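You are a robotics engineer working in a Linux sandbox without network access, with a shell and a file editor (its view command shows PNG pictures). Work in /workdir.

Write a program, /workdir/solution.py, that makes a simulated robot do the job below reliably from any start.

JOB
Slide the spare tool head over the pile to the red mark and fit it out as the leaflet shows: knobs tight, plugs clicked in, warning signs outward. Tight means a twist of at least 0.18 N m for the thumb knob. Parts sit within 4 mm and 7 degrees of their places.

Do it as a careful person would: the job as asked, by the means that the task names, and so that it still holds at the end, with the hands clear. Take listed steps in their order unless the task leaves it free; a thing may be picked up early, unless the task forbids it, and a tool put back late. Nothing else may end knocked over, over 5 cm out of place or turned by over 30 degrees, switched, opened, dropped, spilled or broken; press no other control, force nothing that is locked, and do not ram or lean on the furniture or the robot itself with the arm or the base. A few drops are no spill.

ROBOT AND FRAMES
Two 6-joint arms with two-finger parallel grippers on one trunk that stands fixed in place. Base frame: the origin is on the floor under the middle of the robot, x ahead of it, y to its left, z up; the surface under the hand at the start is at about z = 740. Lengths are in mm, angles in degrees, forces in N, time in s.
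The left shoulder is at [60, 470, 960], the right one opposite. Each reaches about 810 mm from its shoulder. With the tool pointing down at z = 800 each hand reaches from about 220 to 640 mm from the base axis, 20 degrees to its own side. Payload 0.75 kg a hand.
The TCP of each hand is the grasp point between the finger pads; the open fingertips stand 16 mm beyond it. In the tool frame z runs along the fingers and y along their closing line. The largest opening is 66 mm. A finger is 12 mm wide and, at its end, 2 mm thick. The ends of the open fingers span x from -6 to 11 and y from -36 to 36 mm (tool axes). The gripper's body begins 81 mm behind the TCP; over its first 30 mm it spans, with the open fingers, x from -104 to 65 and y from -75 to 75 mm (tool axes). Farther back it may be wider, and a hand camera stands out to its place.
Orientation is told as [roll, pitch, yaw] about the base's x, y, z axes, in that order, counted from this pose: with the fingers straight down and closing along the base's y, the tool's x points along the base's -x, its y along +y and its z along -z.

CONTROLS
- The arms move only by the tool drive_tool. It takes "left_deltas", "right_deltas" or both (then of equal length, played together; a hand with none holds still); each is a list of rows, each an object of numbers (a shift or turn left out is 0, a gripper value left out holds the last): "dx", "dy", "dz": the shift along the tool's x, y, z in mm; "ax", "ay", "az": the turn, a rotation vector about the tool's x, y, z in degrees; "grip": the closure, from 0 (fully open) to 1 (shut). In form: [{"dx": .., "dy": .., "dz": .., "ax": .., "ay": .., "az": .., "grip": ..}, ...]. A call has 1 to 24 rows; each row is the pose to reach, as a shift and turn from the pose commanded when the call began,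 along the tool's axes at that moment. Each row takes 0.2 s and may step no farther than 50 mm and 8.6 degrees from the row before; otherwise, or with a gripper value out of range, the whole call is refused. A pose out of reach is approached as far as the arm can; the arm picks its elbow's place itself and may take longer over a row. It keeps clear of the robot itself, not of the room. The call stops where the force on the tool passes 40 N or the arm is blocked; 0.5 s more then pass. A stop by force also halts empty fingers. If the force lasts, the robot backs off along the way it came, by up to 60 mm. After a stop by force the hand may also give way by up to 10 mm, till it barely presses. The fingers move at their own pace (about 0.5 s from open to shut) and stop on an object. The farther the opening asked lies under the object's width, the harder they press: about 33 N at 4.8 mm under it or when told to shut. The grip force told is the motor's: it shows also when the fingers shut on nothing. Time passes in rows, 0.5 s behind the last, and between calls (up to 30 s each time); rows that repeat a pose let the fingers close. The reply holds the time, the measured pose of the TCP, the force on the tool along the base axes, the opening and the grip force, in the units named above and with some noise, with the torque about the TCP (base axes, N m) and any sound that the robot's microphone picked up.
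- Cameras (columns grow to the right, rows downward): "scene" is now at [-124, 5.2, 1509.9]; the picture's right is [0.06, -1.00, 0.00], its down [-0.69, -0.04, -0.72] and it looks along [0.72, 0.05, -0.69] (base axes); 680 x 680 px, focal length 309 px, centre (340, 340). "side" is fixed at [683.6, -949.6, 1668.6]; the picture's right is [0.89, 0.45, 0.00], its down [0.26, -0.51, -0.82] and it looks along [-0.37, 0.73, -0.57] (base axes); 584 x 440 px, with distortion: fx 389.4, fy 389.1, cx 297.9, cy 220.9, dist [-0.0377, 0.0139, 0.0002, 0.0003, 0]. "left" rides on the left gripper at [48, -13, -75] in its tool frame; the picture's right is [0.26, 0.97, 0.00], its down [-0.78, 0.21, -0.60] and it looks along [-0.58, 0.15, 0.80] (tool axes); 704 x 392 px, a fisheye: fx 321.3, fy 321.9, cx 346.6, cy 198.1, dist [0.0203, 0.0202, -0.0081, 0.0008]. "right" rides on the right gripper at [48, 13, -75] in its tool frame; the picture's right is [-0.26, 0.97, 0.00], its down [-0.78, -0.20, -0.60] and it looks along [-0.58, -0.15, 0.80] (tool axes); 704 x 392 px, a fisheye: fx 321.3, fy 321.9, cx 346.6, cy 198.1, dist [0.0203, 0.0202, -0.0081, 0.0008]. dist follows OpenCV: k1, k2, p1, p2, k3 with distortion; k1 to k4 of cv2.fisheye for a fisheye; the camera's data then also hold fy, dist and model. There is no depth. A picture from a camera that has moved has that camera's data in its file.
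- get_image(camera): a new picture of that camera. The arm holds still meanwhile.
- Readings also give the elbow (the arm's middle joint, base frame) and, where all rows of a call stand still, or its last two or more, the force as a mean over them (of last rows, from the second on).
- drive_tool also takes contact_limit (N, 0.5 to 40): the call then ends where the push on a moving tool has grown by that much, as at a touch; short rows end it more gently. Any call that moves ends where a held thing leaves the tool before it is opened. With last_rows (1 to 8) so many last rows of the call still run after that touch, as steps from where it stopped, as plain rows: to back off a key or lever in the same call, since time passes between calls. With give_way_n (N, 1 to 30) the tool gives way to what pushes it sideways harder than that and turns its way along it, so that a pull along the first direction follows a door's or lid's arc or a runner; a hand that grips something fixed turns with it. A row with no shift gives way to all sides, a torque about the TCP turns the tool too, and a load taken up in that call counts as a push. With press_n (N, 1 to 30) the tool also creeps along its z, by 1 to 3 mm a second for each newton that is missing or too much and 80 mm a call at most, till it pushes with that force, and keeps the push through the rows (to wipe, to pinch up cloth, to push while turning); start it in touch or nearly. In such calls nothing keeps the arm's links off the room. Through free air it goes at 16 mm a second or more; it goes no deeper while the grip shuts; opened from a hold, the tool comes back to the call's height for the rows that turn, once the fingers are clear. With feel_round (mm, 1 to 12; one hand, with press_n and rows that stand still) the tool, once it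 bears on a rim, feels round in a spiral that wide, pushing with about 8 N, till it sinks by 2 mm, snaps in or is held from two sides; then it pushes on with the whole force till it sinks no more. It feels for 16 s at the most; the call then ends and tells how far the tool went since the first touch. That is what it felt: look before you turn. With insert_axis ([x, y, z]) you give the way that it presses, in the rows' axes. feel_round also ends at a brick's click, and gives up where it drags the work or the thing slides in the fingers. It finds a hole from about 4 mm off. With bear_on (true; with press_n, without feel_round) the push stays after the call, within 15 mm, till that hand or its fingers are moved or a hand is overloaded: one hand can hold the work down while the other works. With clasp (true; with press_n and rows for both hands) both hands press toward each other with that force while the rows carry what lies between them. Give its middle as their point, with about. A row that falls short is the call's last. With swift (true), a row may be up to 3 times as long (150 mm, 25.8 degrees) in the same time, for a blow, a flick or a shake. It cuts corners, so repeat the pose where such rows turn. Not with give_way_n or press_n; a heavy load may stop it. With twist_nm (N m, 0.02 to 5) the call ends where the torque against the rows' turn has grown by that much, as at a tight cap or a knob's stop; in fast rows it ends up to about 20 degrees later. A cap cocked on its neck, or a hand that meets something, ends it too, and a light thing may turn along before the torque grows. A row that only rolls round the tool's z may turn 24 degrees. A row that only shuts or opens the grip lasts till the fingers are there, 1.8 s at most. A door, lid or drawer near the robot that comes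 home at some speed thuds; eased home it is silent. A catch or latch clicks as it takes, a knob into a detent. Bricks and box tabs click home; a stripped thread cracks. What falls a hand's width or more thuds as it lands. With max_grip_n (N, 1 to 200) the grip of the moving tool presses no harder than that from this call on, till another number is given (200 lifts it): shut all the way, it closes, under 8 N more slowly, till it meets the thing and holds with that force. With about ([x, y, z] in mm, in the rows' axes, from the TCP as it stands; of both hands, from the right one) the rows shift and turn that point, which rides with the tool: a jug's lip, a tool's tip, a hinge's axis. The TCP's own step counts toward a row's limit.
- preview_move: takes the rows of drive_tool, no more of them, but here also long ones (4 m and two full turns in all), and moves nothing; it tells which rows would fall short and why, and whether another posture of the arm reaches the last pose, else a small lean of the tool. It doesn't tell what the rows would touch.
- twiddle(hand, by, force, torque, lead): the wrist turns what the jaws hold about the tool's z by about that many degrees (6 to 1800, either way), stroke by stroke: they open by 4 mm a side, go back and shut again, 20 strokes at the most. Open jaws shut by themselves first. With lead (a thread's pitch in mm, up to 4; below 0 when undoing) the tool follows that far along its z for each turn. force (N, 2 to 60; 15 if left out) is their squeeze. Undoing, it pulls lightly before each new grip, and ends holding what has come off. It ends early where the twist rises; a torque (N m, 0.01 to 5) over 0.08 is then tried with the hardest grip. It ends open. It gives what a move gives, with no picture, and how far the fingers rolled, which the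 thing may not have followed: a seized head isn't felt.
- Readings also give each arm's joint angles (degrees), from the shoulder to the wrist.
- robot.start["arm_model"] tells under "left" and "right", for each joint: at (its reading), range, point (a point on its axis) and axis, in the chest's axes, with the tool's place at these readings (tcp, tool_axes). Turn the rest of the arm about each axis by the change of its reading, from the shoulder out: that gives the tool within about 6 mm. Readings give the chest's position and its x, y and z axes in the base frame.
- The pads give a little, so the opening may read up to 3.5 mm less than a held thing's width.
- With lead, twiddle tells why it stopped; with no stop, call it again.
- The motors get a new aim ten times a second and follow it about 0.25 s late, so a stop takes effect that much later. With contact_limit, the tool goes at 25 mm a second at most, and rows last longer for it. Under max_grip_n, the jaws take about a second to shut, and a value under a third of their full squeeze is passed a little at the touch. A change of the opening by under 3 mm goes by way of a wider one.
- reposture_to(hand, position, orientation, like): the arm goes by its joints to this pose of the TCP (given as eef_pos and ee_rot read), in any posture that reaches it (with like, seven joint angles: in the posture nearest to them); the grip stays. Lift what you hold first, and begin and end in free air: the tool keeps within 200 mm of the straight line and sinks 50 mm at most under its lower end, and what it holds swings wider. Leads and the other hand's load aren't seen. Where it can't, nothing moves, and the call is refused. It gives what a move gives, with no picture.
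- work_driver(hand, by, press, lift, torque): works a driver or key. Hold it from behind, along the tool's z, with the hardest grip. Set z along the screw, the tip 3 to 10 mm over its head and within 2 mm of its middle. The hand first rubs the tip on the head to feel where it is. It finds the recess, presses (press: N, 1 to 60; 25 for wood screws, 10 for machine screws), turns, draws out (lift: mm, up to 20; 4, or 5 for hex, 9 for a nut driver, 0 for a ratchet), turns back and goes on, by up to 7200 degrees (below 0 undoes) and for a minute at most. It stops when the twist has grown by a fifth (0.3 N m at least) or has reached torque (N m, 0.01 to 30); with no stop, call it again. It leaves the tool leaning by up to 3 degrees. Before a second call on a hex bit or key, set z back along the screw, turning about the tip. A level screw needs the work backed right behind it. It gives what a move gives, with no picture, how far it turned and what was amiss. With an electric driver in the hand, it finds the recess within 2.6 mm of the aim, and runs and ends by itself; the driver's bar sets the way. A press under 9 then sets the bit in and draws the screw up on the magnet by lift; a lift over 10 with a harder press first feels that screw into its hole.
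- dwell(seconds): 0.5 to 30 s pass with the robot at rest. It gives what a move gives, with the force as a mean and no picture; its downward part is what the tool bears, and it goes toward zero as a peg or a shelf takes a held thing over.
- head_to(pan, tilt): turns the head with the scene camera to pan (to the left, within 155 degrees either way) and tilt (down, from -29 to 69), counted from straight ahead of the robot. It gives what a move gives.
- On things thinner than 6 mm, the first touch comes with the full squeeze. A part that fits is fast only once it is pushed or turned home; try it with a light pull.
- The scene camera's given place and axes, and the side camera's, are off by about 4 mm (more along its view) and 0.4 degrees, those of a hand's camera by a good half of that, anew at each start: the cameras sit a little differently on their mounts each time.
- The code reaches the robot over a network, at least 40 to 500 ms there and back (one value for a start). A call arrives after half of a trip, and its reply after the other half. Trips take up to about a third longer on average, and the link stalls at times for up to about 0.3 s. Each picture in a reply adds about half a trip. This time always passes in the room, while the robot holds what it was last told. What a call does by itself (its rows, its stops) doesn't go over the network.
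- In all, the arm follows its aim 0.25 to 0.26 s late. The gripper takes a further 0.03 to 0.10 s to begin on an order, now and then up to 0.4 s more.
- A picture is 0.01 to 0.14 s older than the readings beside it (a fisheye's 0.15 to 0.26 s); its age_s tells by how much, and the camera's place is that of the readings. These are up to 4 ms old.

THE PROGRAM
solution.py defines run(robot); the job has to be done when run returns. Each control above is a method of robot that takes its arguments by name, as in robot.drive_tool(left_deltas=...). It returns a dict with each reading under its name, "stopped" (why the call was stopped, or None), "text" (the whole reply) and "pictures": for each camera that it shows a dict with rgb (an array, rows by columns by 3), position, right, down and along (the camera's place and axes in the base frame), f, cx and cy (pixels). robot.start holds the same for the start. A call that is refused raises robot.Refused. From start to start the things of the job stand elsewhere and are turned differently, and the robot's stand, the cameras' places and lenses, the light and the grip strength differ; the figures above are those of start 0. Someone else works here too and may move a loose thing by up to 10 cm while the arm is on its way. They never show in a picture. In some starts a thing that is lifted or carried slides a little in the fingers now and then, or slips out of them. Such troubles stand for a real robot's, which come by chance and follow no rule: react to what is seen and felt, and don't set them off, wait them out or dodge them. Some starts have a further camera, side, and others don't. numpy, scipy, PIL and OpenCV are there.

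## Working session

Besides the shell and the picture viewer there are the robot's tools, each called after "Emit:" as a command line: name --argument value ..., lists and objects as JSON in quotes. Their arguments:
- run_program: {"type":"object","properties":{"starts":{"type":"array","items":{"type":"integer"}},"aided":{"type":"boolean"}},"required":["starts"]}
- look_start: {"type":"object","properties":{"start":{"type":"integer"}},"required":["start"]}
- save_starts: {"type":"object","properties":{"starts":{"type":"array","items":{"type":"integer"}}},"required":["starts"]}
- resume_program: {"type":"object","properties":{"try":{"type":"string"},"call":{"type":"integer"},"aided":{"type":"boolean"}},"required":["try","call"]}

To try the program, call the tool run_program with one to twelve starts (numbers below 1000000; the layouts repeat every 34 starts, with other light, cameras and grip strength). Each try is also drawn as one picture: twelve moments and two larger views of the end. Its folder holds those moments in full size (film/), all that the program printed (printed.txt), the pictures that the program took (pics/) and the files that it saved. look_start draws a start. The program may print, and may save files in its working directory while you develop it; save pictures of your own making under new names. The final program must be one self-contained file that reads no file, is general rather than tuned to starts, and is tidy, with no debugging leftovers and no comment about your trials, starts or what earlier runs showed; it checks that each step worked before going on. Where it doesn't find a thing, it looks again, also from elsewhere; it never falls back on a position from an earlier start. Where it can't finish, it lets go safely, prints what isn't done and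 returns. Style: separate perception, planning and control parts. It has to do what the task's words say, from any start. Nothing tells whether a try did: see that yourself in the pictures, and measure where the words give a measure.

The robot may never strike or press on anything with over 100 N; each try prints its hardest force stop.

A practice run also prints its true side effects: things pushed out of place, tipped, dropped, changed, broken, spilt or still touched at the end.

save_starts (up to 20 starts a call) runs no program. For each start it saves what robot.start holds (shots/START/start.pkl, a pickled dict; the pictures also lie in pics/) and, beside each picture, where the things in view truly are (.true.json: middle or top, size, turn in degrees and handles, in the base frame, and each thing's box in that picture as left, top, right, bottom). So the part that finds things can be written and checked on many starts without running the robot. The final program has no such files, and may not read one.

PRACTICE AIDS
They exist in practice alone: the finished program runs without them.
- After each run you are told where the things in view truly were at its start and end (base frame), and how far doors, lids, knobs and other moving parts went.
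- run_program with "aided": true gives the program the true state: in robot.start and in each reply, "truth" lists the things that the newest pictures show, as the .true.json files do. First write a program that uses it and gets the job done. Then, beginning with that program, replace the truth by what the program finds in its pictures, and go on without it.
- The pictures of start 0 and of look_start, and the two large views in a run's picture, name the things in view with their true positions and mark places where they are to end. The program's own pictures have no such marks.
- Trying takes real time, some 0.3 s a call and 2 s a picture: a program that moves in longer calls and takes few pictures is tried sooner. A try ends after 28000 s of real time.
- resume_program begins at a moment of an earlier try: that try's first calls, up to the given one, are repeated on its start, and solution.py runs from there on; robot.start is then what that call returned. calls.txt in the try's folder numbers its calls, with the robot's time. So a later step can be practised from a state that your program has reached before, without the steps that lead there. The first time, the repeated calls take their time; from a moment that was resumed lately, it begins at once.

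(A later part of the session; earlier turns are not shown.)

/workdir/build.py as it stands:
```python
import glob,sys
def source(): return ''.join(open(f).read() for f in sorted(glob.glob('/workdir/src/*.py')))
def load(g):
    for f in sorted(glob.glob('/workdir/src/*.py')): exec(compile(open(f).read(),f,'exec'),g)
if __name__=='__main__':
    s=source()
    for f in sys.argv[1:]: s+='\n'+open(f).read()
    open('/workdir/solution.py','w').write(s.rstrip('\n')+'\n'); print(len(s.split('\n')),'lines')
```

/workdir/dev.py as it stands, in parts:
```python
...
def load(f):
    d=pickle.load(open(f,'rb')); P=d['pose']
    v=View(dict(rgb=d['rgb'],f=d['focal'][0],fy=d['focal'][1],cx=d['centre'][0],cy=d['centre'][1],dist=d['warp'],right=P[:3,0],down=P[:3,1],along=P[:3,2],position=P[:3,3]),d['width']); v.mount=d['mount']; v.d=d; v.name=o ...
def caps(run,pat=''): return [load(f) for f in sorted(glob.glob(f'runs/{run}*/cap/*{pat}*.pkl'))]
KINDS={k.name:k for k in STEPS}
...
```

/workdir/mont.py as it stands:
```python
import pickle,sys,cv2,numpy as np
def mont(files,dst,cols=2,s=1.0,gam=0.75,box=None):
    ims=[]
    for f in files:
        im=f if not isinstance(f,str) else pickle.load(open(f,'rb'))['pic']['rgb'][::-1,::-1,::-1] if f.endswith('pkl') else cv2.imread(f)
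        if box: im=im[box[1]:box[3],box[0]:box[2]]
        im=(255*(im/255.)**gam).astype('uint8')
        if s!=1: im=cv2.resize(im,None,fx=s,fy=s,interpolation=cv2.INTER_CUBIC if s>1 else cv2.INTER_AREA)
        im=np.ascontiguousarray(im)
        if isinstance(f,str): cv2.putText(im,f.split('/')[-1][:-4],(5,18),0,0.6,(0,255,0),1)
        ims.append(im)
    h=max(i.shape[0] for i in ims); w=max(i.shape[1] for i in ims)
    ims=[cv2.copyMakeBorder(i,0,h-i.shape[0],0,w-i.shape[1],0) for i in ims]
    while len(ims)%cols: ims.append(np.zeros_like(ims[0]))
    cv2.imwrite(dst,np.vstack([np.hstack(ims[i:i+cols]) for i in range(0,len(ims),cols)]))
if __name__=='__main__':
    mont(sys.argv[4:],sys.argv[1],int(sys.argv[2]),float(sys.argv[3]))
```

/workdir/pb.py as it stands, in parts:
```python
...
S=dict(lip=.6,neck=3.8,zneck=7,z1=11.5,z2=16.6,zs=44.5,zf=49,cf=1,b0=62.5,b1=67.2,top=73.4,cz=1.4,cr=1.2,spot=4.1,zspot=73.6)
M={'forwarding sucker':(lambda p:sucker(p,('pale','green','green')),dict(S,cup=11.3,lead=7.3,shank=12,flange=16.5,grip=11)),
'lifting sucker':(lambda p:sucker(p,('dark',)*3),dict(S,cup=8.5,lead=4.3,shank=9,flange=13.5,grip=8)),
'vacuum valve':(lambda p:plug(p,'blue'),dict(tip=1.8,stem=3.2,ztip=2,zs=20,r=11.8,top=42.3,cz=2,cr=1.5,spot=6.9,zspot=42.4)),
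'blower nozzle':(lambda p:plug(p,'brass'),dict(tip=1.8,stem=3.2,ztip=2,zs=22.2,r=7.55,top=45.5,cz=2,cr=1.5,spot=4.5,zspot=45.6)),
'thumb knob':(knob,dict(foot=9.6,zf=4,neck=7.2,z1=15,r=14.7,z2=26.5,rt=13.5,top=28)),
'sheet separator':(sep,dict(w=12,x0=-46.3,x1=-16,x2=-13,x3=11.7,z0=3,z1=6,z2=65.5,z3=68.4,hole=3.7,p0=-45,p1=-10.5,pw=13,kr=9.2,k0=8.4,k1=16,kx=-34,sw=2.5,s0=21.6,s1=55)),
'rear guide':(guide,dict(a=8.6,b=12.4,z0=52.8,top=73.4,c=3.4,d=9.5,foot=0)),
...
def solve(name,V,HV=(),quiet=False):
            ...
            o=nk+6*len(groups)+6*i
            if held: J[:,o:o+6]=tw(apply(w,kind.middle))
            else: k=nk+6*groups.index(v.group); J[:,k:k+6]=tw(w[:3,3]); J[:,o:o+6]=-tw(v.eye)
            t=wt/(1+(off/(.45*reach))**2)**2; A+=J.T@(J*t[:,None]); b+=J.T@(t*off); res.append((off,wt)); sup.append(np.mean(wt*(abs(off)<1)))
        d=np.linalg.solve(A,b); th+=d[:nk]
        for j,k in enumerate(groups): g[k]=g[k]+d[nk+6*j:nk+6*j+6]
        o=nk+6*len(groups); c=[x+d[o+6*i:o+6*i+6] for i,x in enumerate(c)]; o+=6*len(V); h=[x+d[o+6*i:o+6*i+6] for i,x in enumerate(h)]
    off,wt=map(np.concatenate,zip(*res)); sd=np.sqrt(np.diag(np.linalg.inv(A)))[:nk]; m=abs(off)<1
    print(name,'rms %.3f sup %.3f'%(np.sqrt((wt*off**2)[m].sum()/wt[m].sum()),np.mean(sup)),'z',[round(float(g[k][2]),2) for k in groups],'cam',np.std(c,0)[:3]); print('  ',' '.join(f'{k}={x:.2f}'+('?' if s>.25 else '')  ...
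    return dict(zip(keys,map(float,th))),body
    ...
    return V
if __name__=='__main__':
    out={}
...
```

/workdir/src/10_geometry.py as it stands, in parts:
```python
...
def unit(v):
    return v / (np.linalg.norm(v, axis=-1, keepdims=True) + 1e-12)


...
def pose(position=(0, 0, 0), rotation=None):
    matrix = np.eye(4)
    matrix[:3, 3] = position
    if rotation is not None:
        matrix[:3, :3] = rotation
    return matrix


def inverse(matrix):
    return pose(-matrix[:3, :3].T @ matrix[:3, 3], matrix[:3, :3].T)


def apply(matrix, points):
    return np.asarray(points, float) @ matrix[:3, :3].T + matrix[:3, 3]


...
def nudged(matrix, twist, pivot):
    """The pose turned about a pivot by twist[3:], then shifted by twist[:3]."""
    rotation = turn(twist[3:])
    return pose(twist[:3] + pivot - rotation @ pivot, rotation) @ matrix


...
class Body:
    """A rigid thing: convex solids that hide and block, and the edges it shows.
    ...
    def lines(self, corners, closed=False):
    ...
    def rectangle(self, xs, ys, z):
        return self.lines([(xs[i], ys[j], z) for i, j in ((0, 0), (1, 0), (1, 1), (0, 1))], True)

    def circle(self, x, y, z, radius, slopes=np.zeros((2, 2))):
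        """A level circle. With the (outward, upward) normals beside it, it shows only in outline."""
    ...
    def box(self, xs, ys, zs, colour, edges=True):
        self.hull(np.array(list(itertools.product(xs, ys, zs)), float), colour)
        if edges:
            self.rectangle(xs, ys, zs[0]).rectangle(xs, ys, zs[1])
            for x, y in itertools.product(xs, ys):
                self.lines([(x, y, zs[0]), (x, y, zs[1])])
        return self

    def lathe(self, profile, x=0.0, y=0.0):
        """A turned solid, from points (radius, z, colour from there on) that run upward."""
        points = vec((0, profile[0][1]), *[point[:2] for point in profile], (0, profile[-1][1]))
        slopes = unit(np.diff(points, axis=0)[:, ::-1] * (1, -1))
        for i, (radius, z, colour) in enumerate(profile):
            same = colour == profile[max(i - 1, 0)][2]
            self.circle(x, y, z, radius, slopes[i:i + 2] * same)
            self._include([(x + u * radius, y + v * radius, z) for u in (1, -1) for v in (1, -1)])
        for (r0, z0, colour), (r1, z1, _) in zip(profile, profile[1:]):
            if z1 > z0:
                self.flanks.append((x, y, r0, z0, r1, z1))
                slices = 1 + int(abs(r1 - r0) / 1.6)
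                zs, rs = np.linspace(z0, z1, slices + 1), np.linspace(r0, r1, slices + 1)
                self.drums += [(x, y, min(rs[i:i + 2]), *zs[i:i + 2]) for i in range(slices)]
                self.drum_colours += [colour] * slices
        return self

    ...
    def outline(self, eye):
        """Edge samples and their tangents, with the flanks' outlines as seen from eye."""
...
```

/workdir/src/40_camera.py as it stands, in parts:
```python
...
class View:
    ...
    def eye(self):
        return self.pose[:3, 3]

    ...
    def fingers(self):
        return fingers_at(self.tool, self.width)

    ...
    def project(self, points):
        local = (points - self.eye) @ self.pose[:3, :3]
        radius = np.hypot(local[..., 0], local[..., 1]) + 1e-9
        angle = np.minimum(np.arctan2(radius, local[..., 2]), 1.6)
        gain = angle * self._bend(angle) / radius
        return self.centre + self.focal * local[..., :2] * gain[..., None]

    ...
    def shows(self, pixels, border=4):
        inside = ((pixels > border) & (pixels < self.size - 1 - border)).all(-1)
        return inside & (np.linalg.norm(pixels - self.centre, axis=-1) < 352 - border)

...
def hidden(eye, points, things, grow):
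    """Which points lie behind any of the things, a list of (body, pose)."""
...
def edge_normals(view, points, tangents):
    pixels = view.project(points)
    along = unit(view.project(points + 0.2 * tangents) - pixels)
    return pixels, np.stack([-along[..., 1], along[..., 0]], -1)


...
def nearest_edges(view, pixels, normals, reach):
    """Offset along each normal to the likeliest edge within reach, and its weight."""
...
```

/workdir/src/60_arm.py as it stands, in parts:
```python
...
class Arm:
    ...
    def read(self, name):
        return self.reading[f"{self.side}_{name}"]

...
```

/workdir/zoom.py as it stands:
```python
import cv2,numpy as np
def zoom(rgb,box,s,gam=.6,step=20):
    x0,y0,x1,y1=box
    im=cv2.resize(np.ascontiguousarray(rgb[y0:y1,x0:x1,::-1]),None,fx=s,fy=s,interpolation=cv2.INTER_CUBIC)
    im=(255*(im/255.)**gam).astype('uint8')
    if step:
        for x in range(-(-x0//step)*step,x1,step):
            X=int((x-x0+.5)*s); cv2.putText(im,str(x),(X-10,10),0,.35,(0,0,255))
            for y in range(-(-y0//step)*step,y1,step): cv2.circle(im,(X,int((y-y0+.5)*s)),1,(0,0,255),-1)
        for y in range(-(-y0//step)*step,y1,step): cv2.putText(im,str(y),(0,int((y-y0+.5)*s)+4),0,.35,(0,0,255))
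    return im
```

View /workdir/v/a.png

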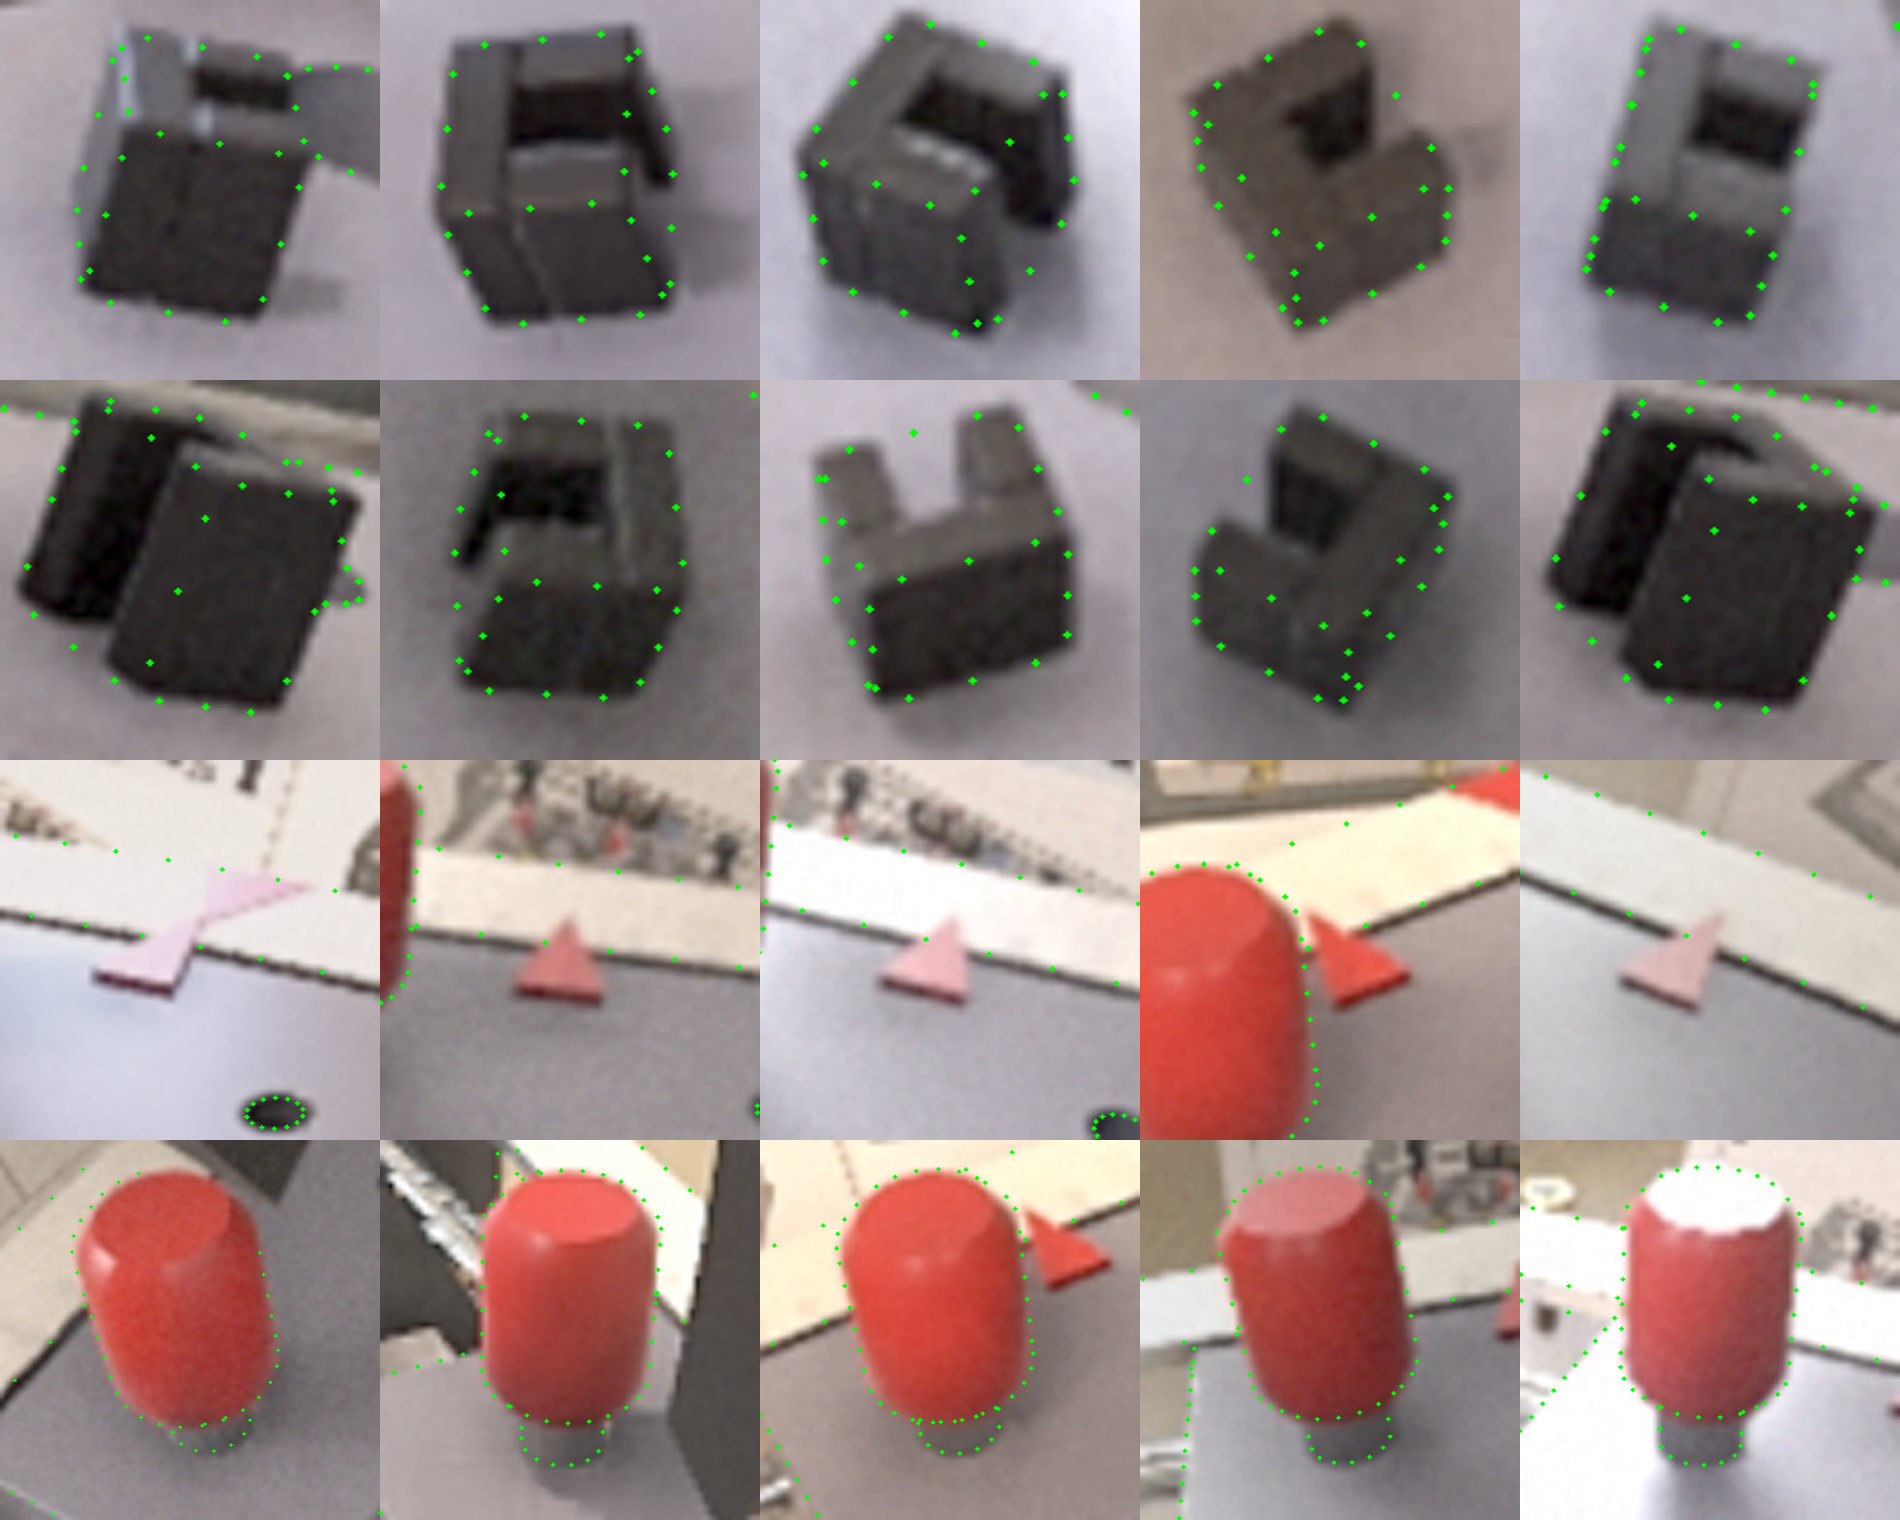

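```bash
cd /workdir && python - <<'E'
s=open('src/10_geometry.py').read()
s=s.replace("            if z1 > z0:\n","            if z1 > z0 + 0.7:\n").replace("slices = 1 + int(abs(r1 - r0) / 1.6)","slices = 1 + int(min(abs(r1 - r0) / 1.6, (z1 - z0) / 1.4))")
open('src/10_geometry.py','w').write(s)
import json
P=json.load(open('pb.json'))
P['sheet separator'].update(z0=4,z1=7,x0=-44.5); P['blower nozzle'].update(top=46,zspot=46.3,cr=1.2,cz=1.9,spot=4.9); P['lifting sucker'].update(b0=64,b1=69)
for k in('lifting sucker','forwarding sucker'): P[k].update(cf=.75,zspot=73.55,z1=12,zneck=5.7,lead=P[k]['shank']-4.5)
json.dump(P,open('pb.json','w'))
E
python pb.py
cat > fb.py <<'E'
"bundle adjustment of the fixture"
from dev import *
def head(p):
    h=Body(4.0); T,C=p['T'],p['C']
    h.box((p['x0'],p['x1']),(-p['w'],p['w']),(p['U'],T),'plate')
    h.box((p['c0'],p['c1']),(-p['cw'],p['cw']),(p['U'],C),'plate',edges=False).rectangle((p['c0'],p['c1']),(-p['cw'],p['cw']),C)
    h.circle(p['vx'],-p['vy'],C,p['vr'])
    h.lathe([(p['hn'],C,'steel'),(p['hn'],p['h0'],'steel'),(p['hb'],p['h0'],'red'),(p['hr'],p['h1'],'red'),(p['hr'],p['h2'],'red'),(p['ht'],p['h3'],'red')],p['hx'],p['hy'])
    h.lines([(p['p0'],p['pw'],p['pz']),(p['p1'],0,p['pz']),(p['p0'],-p['pw'],p['pz'])],True)
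    for s in(1,-1):
        for n in 'fln': h.circle(p[n+'x'],s*p[n+'y'],T,p[n+'r'])
        h.rectangle((p['g0'],p['g1']),(s*p['g2'],s*p['g3']),T)
        h.lathe([(p['sr'],T,'steel'),(p['sr'],p['S'],'steel')],p['sx'],s*p['sy'])
        x,a,b,y0,y1,y2,z=[p[k] for k in('kx','ka','kb','ky0','ky1','ky2','kz')]
        U=[(x-b,y0),(x-a,y0),(x-a,y1),(x+a,y1),(x+a,y0),(x+b,y0),(x+b,y2),(x-b,y2)]
        for xs,ys in(((x-b,x-a),(y0,y1)),((x+a,x+b),(y0,y1)),((x-b,x+b),(y1,y2))): h.box(xs,(s*ys[0],s*ys[1]),(T,z),'dark',edges=False)
        for zz in(T,z): h.lines([(u,s*v,zz) for u,v in U],True)
        for u,v in U: h.lines([(u,s*v,T),(u,s*v,z)])
    return h
def frame(p):
    f=Body(9.0); m=p['m']; ac=lambda h:(m-h,m+h)
    f.box((p['b0'],p['b1']),ac(p['bw']),(0,p['bz']),'grey').box((p['q0'],p['q1']),ac(p['qw']),(p['bz'],p['qz']),'paper').box((p['t0'],p['t1']),ac(p['tw']),(p['tz0'],p['tz1']),'paper')
    for s in(1,-1): f.box((p['o0'],p['o1']),(m+s*p['o2'],m+s*p['o3']),(p['bz'],p['oz']),'grey')
    for x in(31,62): f.box((x-5,x+5),ac(182),(91,101),'steel',edges=False)
    f.step=4.0; f.lines([(p['m1'],p['my']+p['mw'],p['tz1']+.2),(p['m0'],p['my'],p['tz1']+.2),(p['m1'],p['my']-p['mw'],p['tz1']+.2)]); f.step=9.
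    return f.box((p['r0'],p['r1']),(p['r2'],p['r3']),(0,p['rz']),'wood').box((p['u0'],p['u1']),(p['u2'],p['u3']),(0,p['uz']),'wood')
PH=dict(T=99.8,C=111.7,x0=-70.1,x1=16.3,w=140.2,U=86.5,c0=15.8,c1=78.8,cw=55.2,vx=46,vy=30,vr=3.9,hn=5.5,h0=123,hb=9,hr=11.3,h1=126,h2=148,ht=9,h3=151,hx=46.2,hy=30,p0=71,p1=84,pw=6,pz=113.5,fx=-8,fy=74,fr=13.2,lx=-10,ly=24,lr=10.2,nx=-58,ny=22,nr=3.9,g0=-20.1,g1=-11.7,g2=112.8,g3=133.3,sr=2.8,S=115.7,sx=-58.1,sy=86,kx=-36,ka=2.7,kb=6.8,ky0=38,ky1=46,ky2=50.2,kz=113.6)
PF=dict(m=-20,b0=-89.6,b1=96.6,bw=203.8,bz=9.3,q0=-65.1,q1=50,qw=170.5,qz=45.2,t0=78,t1=101,tw=199,tz0=107,tz1=112.2,o0=19.6,o1=97.5,o2=182.2,o3=197.8,oz=106.1,m0=85,m1=100,my=-40,mw=8,r0=-19.8,r1=100.6,r2=-440.6,r3=-270.3,rz=14.8,u0=-130.3,u1=90.5,u2=230.2,u3=401,uz=26.5)
if os.path.exists('fb.json'): a,b=json.load(open('fb.json')); PH.update(a); PF.update(b)
if __name__=='__main__':
    V=[v for v in caps('018') if int(v.name[:3])<=32]+caps('019','cal')+caps('019','close')[::2]
    for v in V: v.pose0=v.pose.copy(); v.slid=not('cal' in v.name or 'close' in v.name); v.own=[(KINDS[v.d['kind']].body,v.d['where'])] if 'kind' in v.d else []
    keys=list(PH)+list(PF); nh=len(PH); p0=np.array(list(PH.values())+list(PF.values())+[-40.13]); th=p0.copy(); nk=len(th); c=[np.zeros(6) for v in V]; N=nk+6*len(V)
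    sig=np.r_[np.full(nk,1.5),np.tile([.6,.6,.6,.12,.12,.12],len(V))]
    for k,s in dict(x0=.02,T=.02,m=.3).items(): sig[keys.index(k)]=s
    th[keys.index('x0')]=p0[keys.index('x0')]=-70; th[keys.index('T')]=p0[keys.index('T')]=100
    for reach in(4,3,2,1.5,1.5):
        mk=lambda t:(head(dict(zip(keys,t))),frame(dict(zip(keys,t)))); base=mk(th); alts=[head(dict(zip(keys,th+1e-4*e))) if j<nh else frame(dict(zip(keys,th+1e-4*e))) for j,e in enumerate(np.eye(nk)[:-1])]
        A=np.diag(sig**-2.); b=-np.r_[th-p0,np.concatenate(c)]/sig**2; res=[]
        for i,v in enumerate(V):
            v.pose=nudged(v.pose0,c[i],v.pose0[:3,3]); W=[pose((0,th[-1]*v.slid,0)),np.eye(4)]; things=list(zip(base,W))
            for part,(body,w) in enumerate(things):
                e=apply(inverse(w),v.eye); P,T=body.outline(e); Pw=apply(w,P)
                keep=v.shows(v.project(Pw))&(np.abs((unit(Pw-v.eye)*T).sum(1))<.97)&~hidden(v.eye,Pw,things,-.15)&~hidden(v.eye,Pw,v.own+v.fingers(),2.)
                if keep.sum()<10: continue
                Pw,Tw=Pw[keep],T[keep]; px,n=edge_normals(v,Pw,Tw); off,wt=nearest_edges(v,px,n,reach)
                pull=np.stack([((v.project(Pw+.1*a)-px)*n).sum(1)*10 for a in np.eye(3)],1); J=np.zeros((len(Pw),nk+6))
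                for j in(range(nh) if part==0 else range(nh,nk-1)):
                    Q=alts[j].outline(e)[0]
                    if len(Q)==len(P): J[:,j]=(((Q-P)[keep]/1e-4).clip(-3,3)*pull).sum(1)
                if part==0 and v.slid: J[:,nk-1]=pull[:,1]
                J[:,nk:]=-np.c_[pull,np.radians(np.cross(Pw-v.eye,pull))]; idx=np.r_[:nk,nk+6*i:nk+6*i+6]
                t=wt/(1+(off/(.45*reach))**2)**2; A[np.ix_(idx,idx)]+=J.T@(J*t[:,None]); b[idx]+=J.T@(t*off); res.append((off,wt))
        d=np.linalg.solve(A,b); th+=d[:nk]; c=[x+d[nk+6*i:nk+6*i+6] for i,x in enumerate(c)]
        off,wt=map(np.concatenate,zip(*res)); m=abs(off)<1; print('rms %.3f sup %.3f'%(np.sqrt((wt*off**2)[m].sum()/wt[m].sum()),np.mean(wt*m)),np.mean(c,0),np.std(c,0))
    sd=np.sqrt(np.diag(np.linalg.inv(A)))[:nk]; print(' '.join(f'{k}={x:.2f}'+('?' if s>.2 else '') for k,x,s in zip(keys+['slid'],th,sd)))
    json.dump([dict(zip(keys[:nh],th[:nh])),dict(zip(keys[nh:],th[nh:-1]))],open('fb.json','w'))
E
time python fb.py; python fb.py | tail -2
```

```text
forwarding sucker rms 0.340 sup 0.700 z [0.43, -0.36, 0.26] cam [0.12 0.2  0.21]
   lip=0.77 neck=4.13 zneck=5.76? z1=12.49? z2=17.71 zs=46.81 zf=50.56? cf=0.64? b0=63.79 b1=68.93 top=72.99 cz=1.37 cr=1.09 spot=4.27 zspot=73.28 cup=12.01 lead=8.27? shank=12.50 flange=17.03 grip=11.71
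lifting sucker rms 0.339 sup 0.785 z [0.03, 0.12, 0.24] cam [0.34 0.19 0.32]
   lip=1.08 neck=3.95 zneck=5.73 z1=12.46? z2=17.56 zs=46.69 zf=50.73? cf=0.83? b0=64.00? b1=69.00? top=72.83 cz=1.19 cr=0.91 spot=3.96 zspot=73.60 cup=8.95 lead=5.20? shank=9.42 flange=13.98 grip=8.66
vacuum valve rms 0.287 sup 0.876 z [0.12, -0.15] cam [0.23 0.08 0.12]
   tip=2.78 stem=3.91 ztip=2.19? zs=19.35 r=12.10 top=41.77 cz=1.95 cr=1.18 spot=7.39 zspot=42.07
blower nozzle rms 0.323 sup 0.745 z [-0.03, -0.0] cam [0.12 0.17 0.15]
   tip=2.50 stem=3.86 ztip=2.38? zs=23.71 r=8.05 top=46.09? cz=1.54 cr=1.01 spot=4.92 zspot=46.48
thumb knob rms 0.354 sup 0.751 z [-0.22, -0.26, 0.03] cam [0.31 0.21 0.18]
   foot=10.03 zf=4.21 neck=7.54 z1=15.24 r=14.99 z2=25.69 rt=12.97 top=28.30
sheet separator rms 0.385 sup 0.674 z [-0.45, 0.11, 0.17] cam [0.27 0.24 0.19]
   w=11.82 x0=-44.67 x1=-16.28 x2=-13.12 x3=10.86 z0=4.98 z1=7.13 z2=64.88 z3=68.63 hole=3.88 p0=-44.34 p1=-9.55 pw=12.98 kr=9.41 k0=8.63 k1=15.81 kx=-33.99 sw=3.13 s0=22.24 s1=54.77
rear guide rms 0.415 sup 0.594 z [-0.01, 0.05, -0.04] cam [0.22 0.15 0.19]
   a=8.60 b=12.59 z0=52.08 top=73.09 c=3.74 d=9.57 foot=-0.00?
sucker guard rms 0.333 sup 0.772 z [-0.22, 0.16, 0.06] cam [0.19 0.12 0.12]
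   t=1.85 w=44.87 top=47.01 y0=6.10 y1=32.10 z0=15.36? z1=42.91 foot=-0.00?
rms 0.470 sup 0.627 [ 0.01  0.03  0.23  0.01  0.   -0.01] [0.21 0.21 0.19 0.04 0.04 0.03]
rms 0.326 sup 0.695 [ 0.    0.04  0.24  0.01 -0.   -0.01] [0.23 0.24 0.21 0.04 0.04 0.03]
rms 0.307 sup 0.701 [-0.    0.04  0.23  0.01 -0.01 -0.01] [0.22 0.24 0.19 0.04 0.04 0.03]
rms 0.303 sup 0.702 [-0.    0.04  0.21  0.01 -0.01 -0.01] [0.21 0.23 0.18 0.03 0.03 0.03]
rms 0.302 sup 0.701 [-0.    0.04  0.21  0.01 -0.01 -0.01] [0.21 0.23 0.18 0.03 0.03 0.03]
T=99.99 C=111.85 x0=-70.00 x1=15.85 w=140.03 U=86.06 c0=16.06 c1=78.80? cw=54.85 vx=46.02 vy=29.99 vr=4.34 hn=6.94 h0=122.21 hb=10.11 hr=11.86 h1=126.21? h2=147.62? ht=8.89? h3=152.13 hx=46.11 hy=29.94 p0=70.38? p1=84.66? pw=4.11? pz=114.56 fx=-8.00 fy=74.04 fr=13.42 lx=-10.03 ly=24.02 lr=10.43 nx=-57.98 ny=22.00 nr=4.26 g0=-20.86 g1=-11.14 g2=112.17 g3=133.92 sr=2.45 S=114.64 sx=-58.23 sy=86.00 kx=-36.01 ka=2.82 kb=7.36 ky0=38.17 ky1=46.30 ky2=50.87 kz=113.86 m=-19.99 b0=-89.44 b1=95.77 bw=204.03 bz=9.74 q0=-64.89 q1=50.53? qw=170.04 qz=45.59 t0=78.36 t1=100.31 tw=198.21 tz0=108.00 tz1=112.60 o0=19.04 o1=99.04 o2=182.52 o3=197.47 oz=106.96 m0=83.43? m1=99.47? my=-40.21 mw=8.96? r0=-20.05 r1=99.99 r2=-440.24 r3=-270.30 rz=15.53 u0=-130.19 u1=89.41 u2=230.23 u3=400.50 uz=27.74 slid=-39.92
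rms 0.302 sup 0.702 [ 0.    0.05  0.2   0.01 -0.01 -0.01] [0.22 0.22 0.18 0.03 0.04 0.03]
T=99.99 C=111.85 x0=-70.00 x1=15.84 w=140.02 U=86.06 c0=16.05 c1=78.79? cw=54.84 vx=46.01 vy=29.98 vr=4.34 hn=6.95 h0=122.25 hb=10.15 hr=11.87 h1=126.27? h2=147.59? ht=8.85? h3=152.16 hx=46.11 hy=29.93 p0=70.29? p1=84.83? pw=4.05? pz=114.60 fx=-8.01 fy=74.04 fr=13.42 lx=-10.04 ly=24.02 lr=10.43 nx=-57.99 ny=22.00 nr=4.26 g0=-20.87 g1=-11.14 g2=112.16 g3=133.91 sr=2.34 S=114.80 sx=-58.30 sy=86.01 kx=-36.02 ka=2.82 kb=7.36 ky0=38.16 ky1=46.30 ky2=50.87 kz=113.86 m=-19.98 b0=-89.41 b1=95.47 bw=204.02 bz=9.79 q0=-64.90 q1=50.71? qw=170.02 qz=45.61 t0=78.33 t1=100.27 tw=198.16 tz0=108.02 tz1=112.62 o0=18.78 o1=99.33 o2=182.75 o3=197.23 oz=107.19 m0=83.34? m1=99.46? my=-40.21 mw=8.96? r0=-20.05 r1=99.89 r2=-440.23 r3=-270.28 rz=15.53 u0=-130.19 u1=89.36 u2=230.21 u3=400.48 uz=27.75 slid=-39.90
real	0m25.415s
user	0m43.836s
sys	0m1.547s
```

```bash
cd /workdir && ls && wc -l src/*
```

```text
__pycache__
a.txt
b.txt
ba0.pkl
ba0.py
build.py
crop.py
dev.py
e1.py
e2.py
e3.py
em.py
em2.py
em3.py
fb.json
fb.py
fix1.pkl
fix2.py
fix3.pkl
fix3.py
fix4.pkl
fix4.py
fixfit.py
fr.pkl
fr.py
fr2.py
h1.py
lay.py
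mkviews.py
mont.py
p1.py
partfit.py
partfit2.py
pb.json
pb.py
pba.py
pics
plot.py
pnp7.pkl
pnp7b.pkl
runs
shots
solution.py
src
start0
t1.py
t2.py
t3.py
t4.py
t5.py
truth.py
tw.py
v
views.pkl
vis.py
xarm.py
xlib.py
zoom.py
   13 src/00_head.py
  257 src/10_geometry.py
   74 src/15_linkage.py
   50 src/20_models.py
   56 src/22_fixture.py
  101 src/24_parts.py
   48 src/30_bench.py
  209 src/40_camera.py
  124 src/42_calibration.py
   55 src/44_parts_seen.py
  228 src/50_planning.py
  173 src/60_arm.py
  142 src/70_hand.py
 1530 total
```

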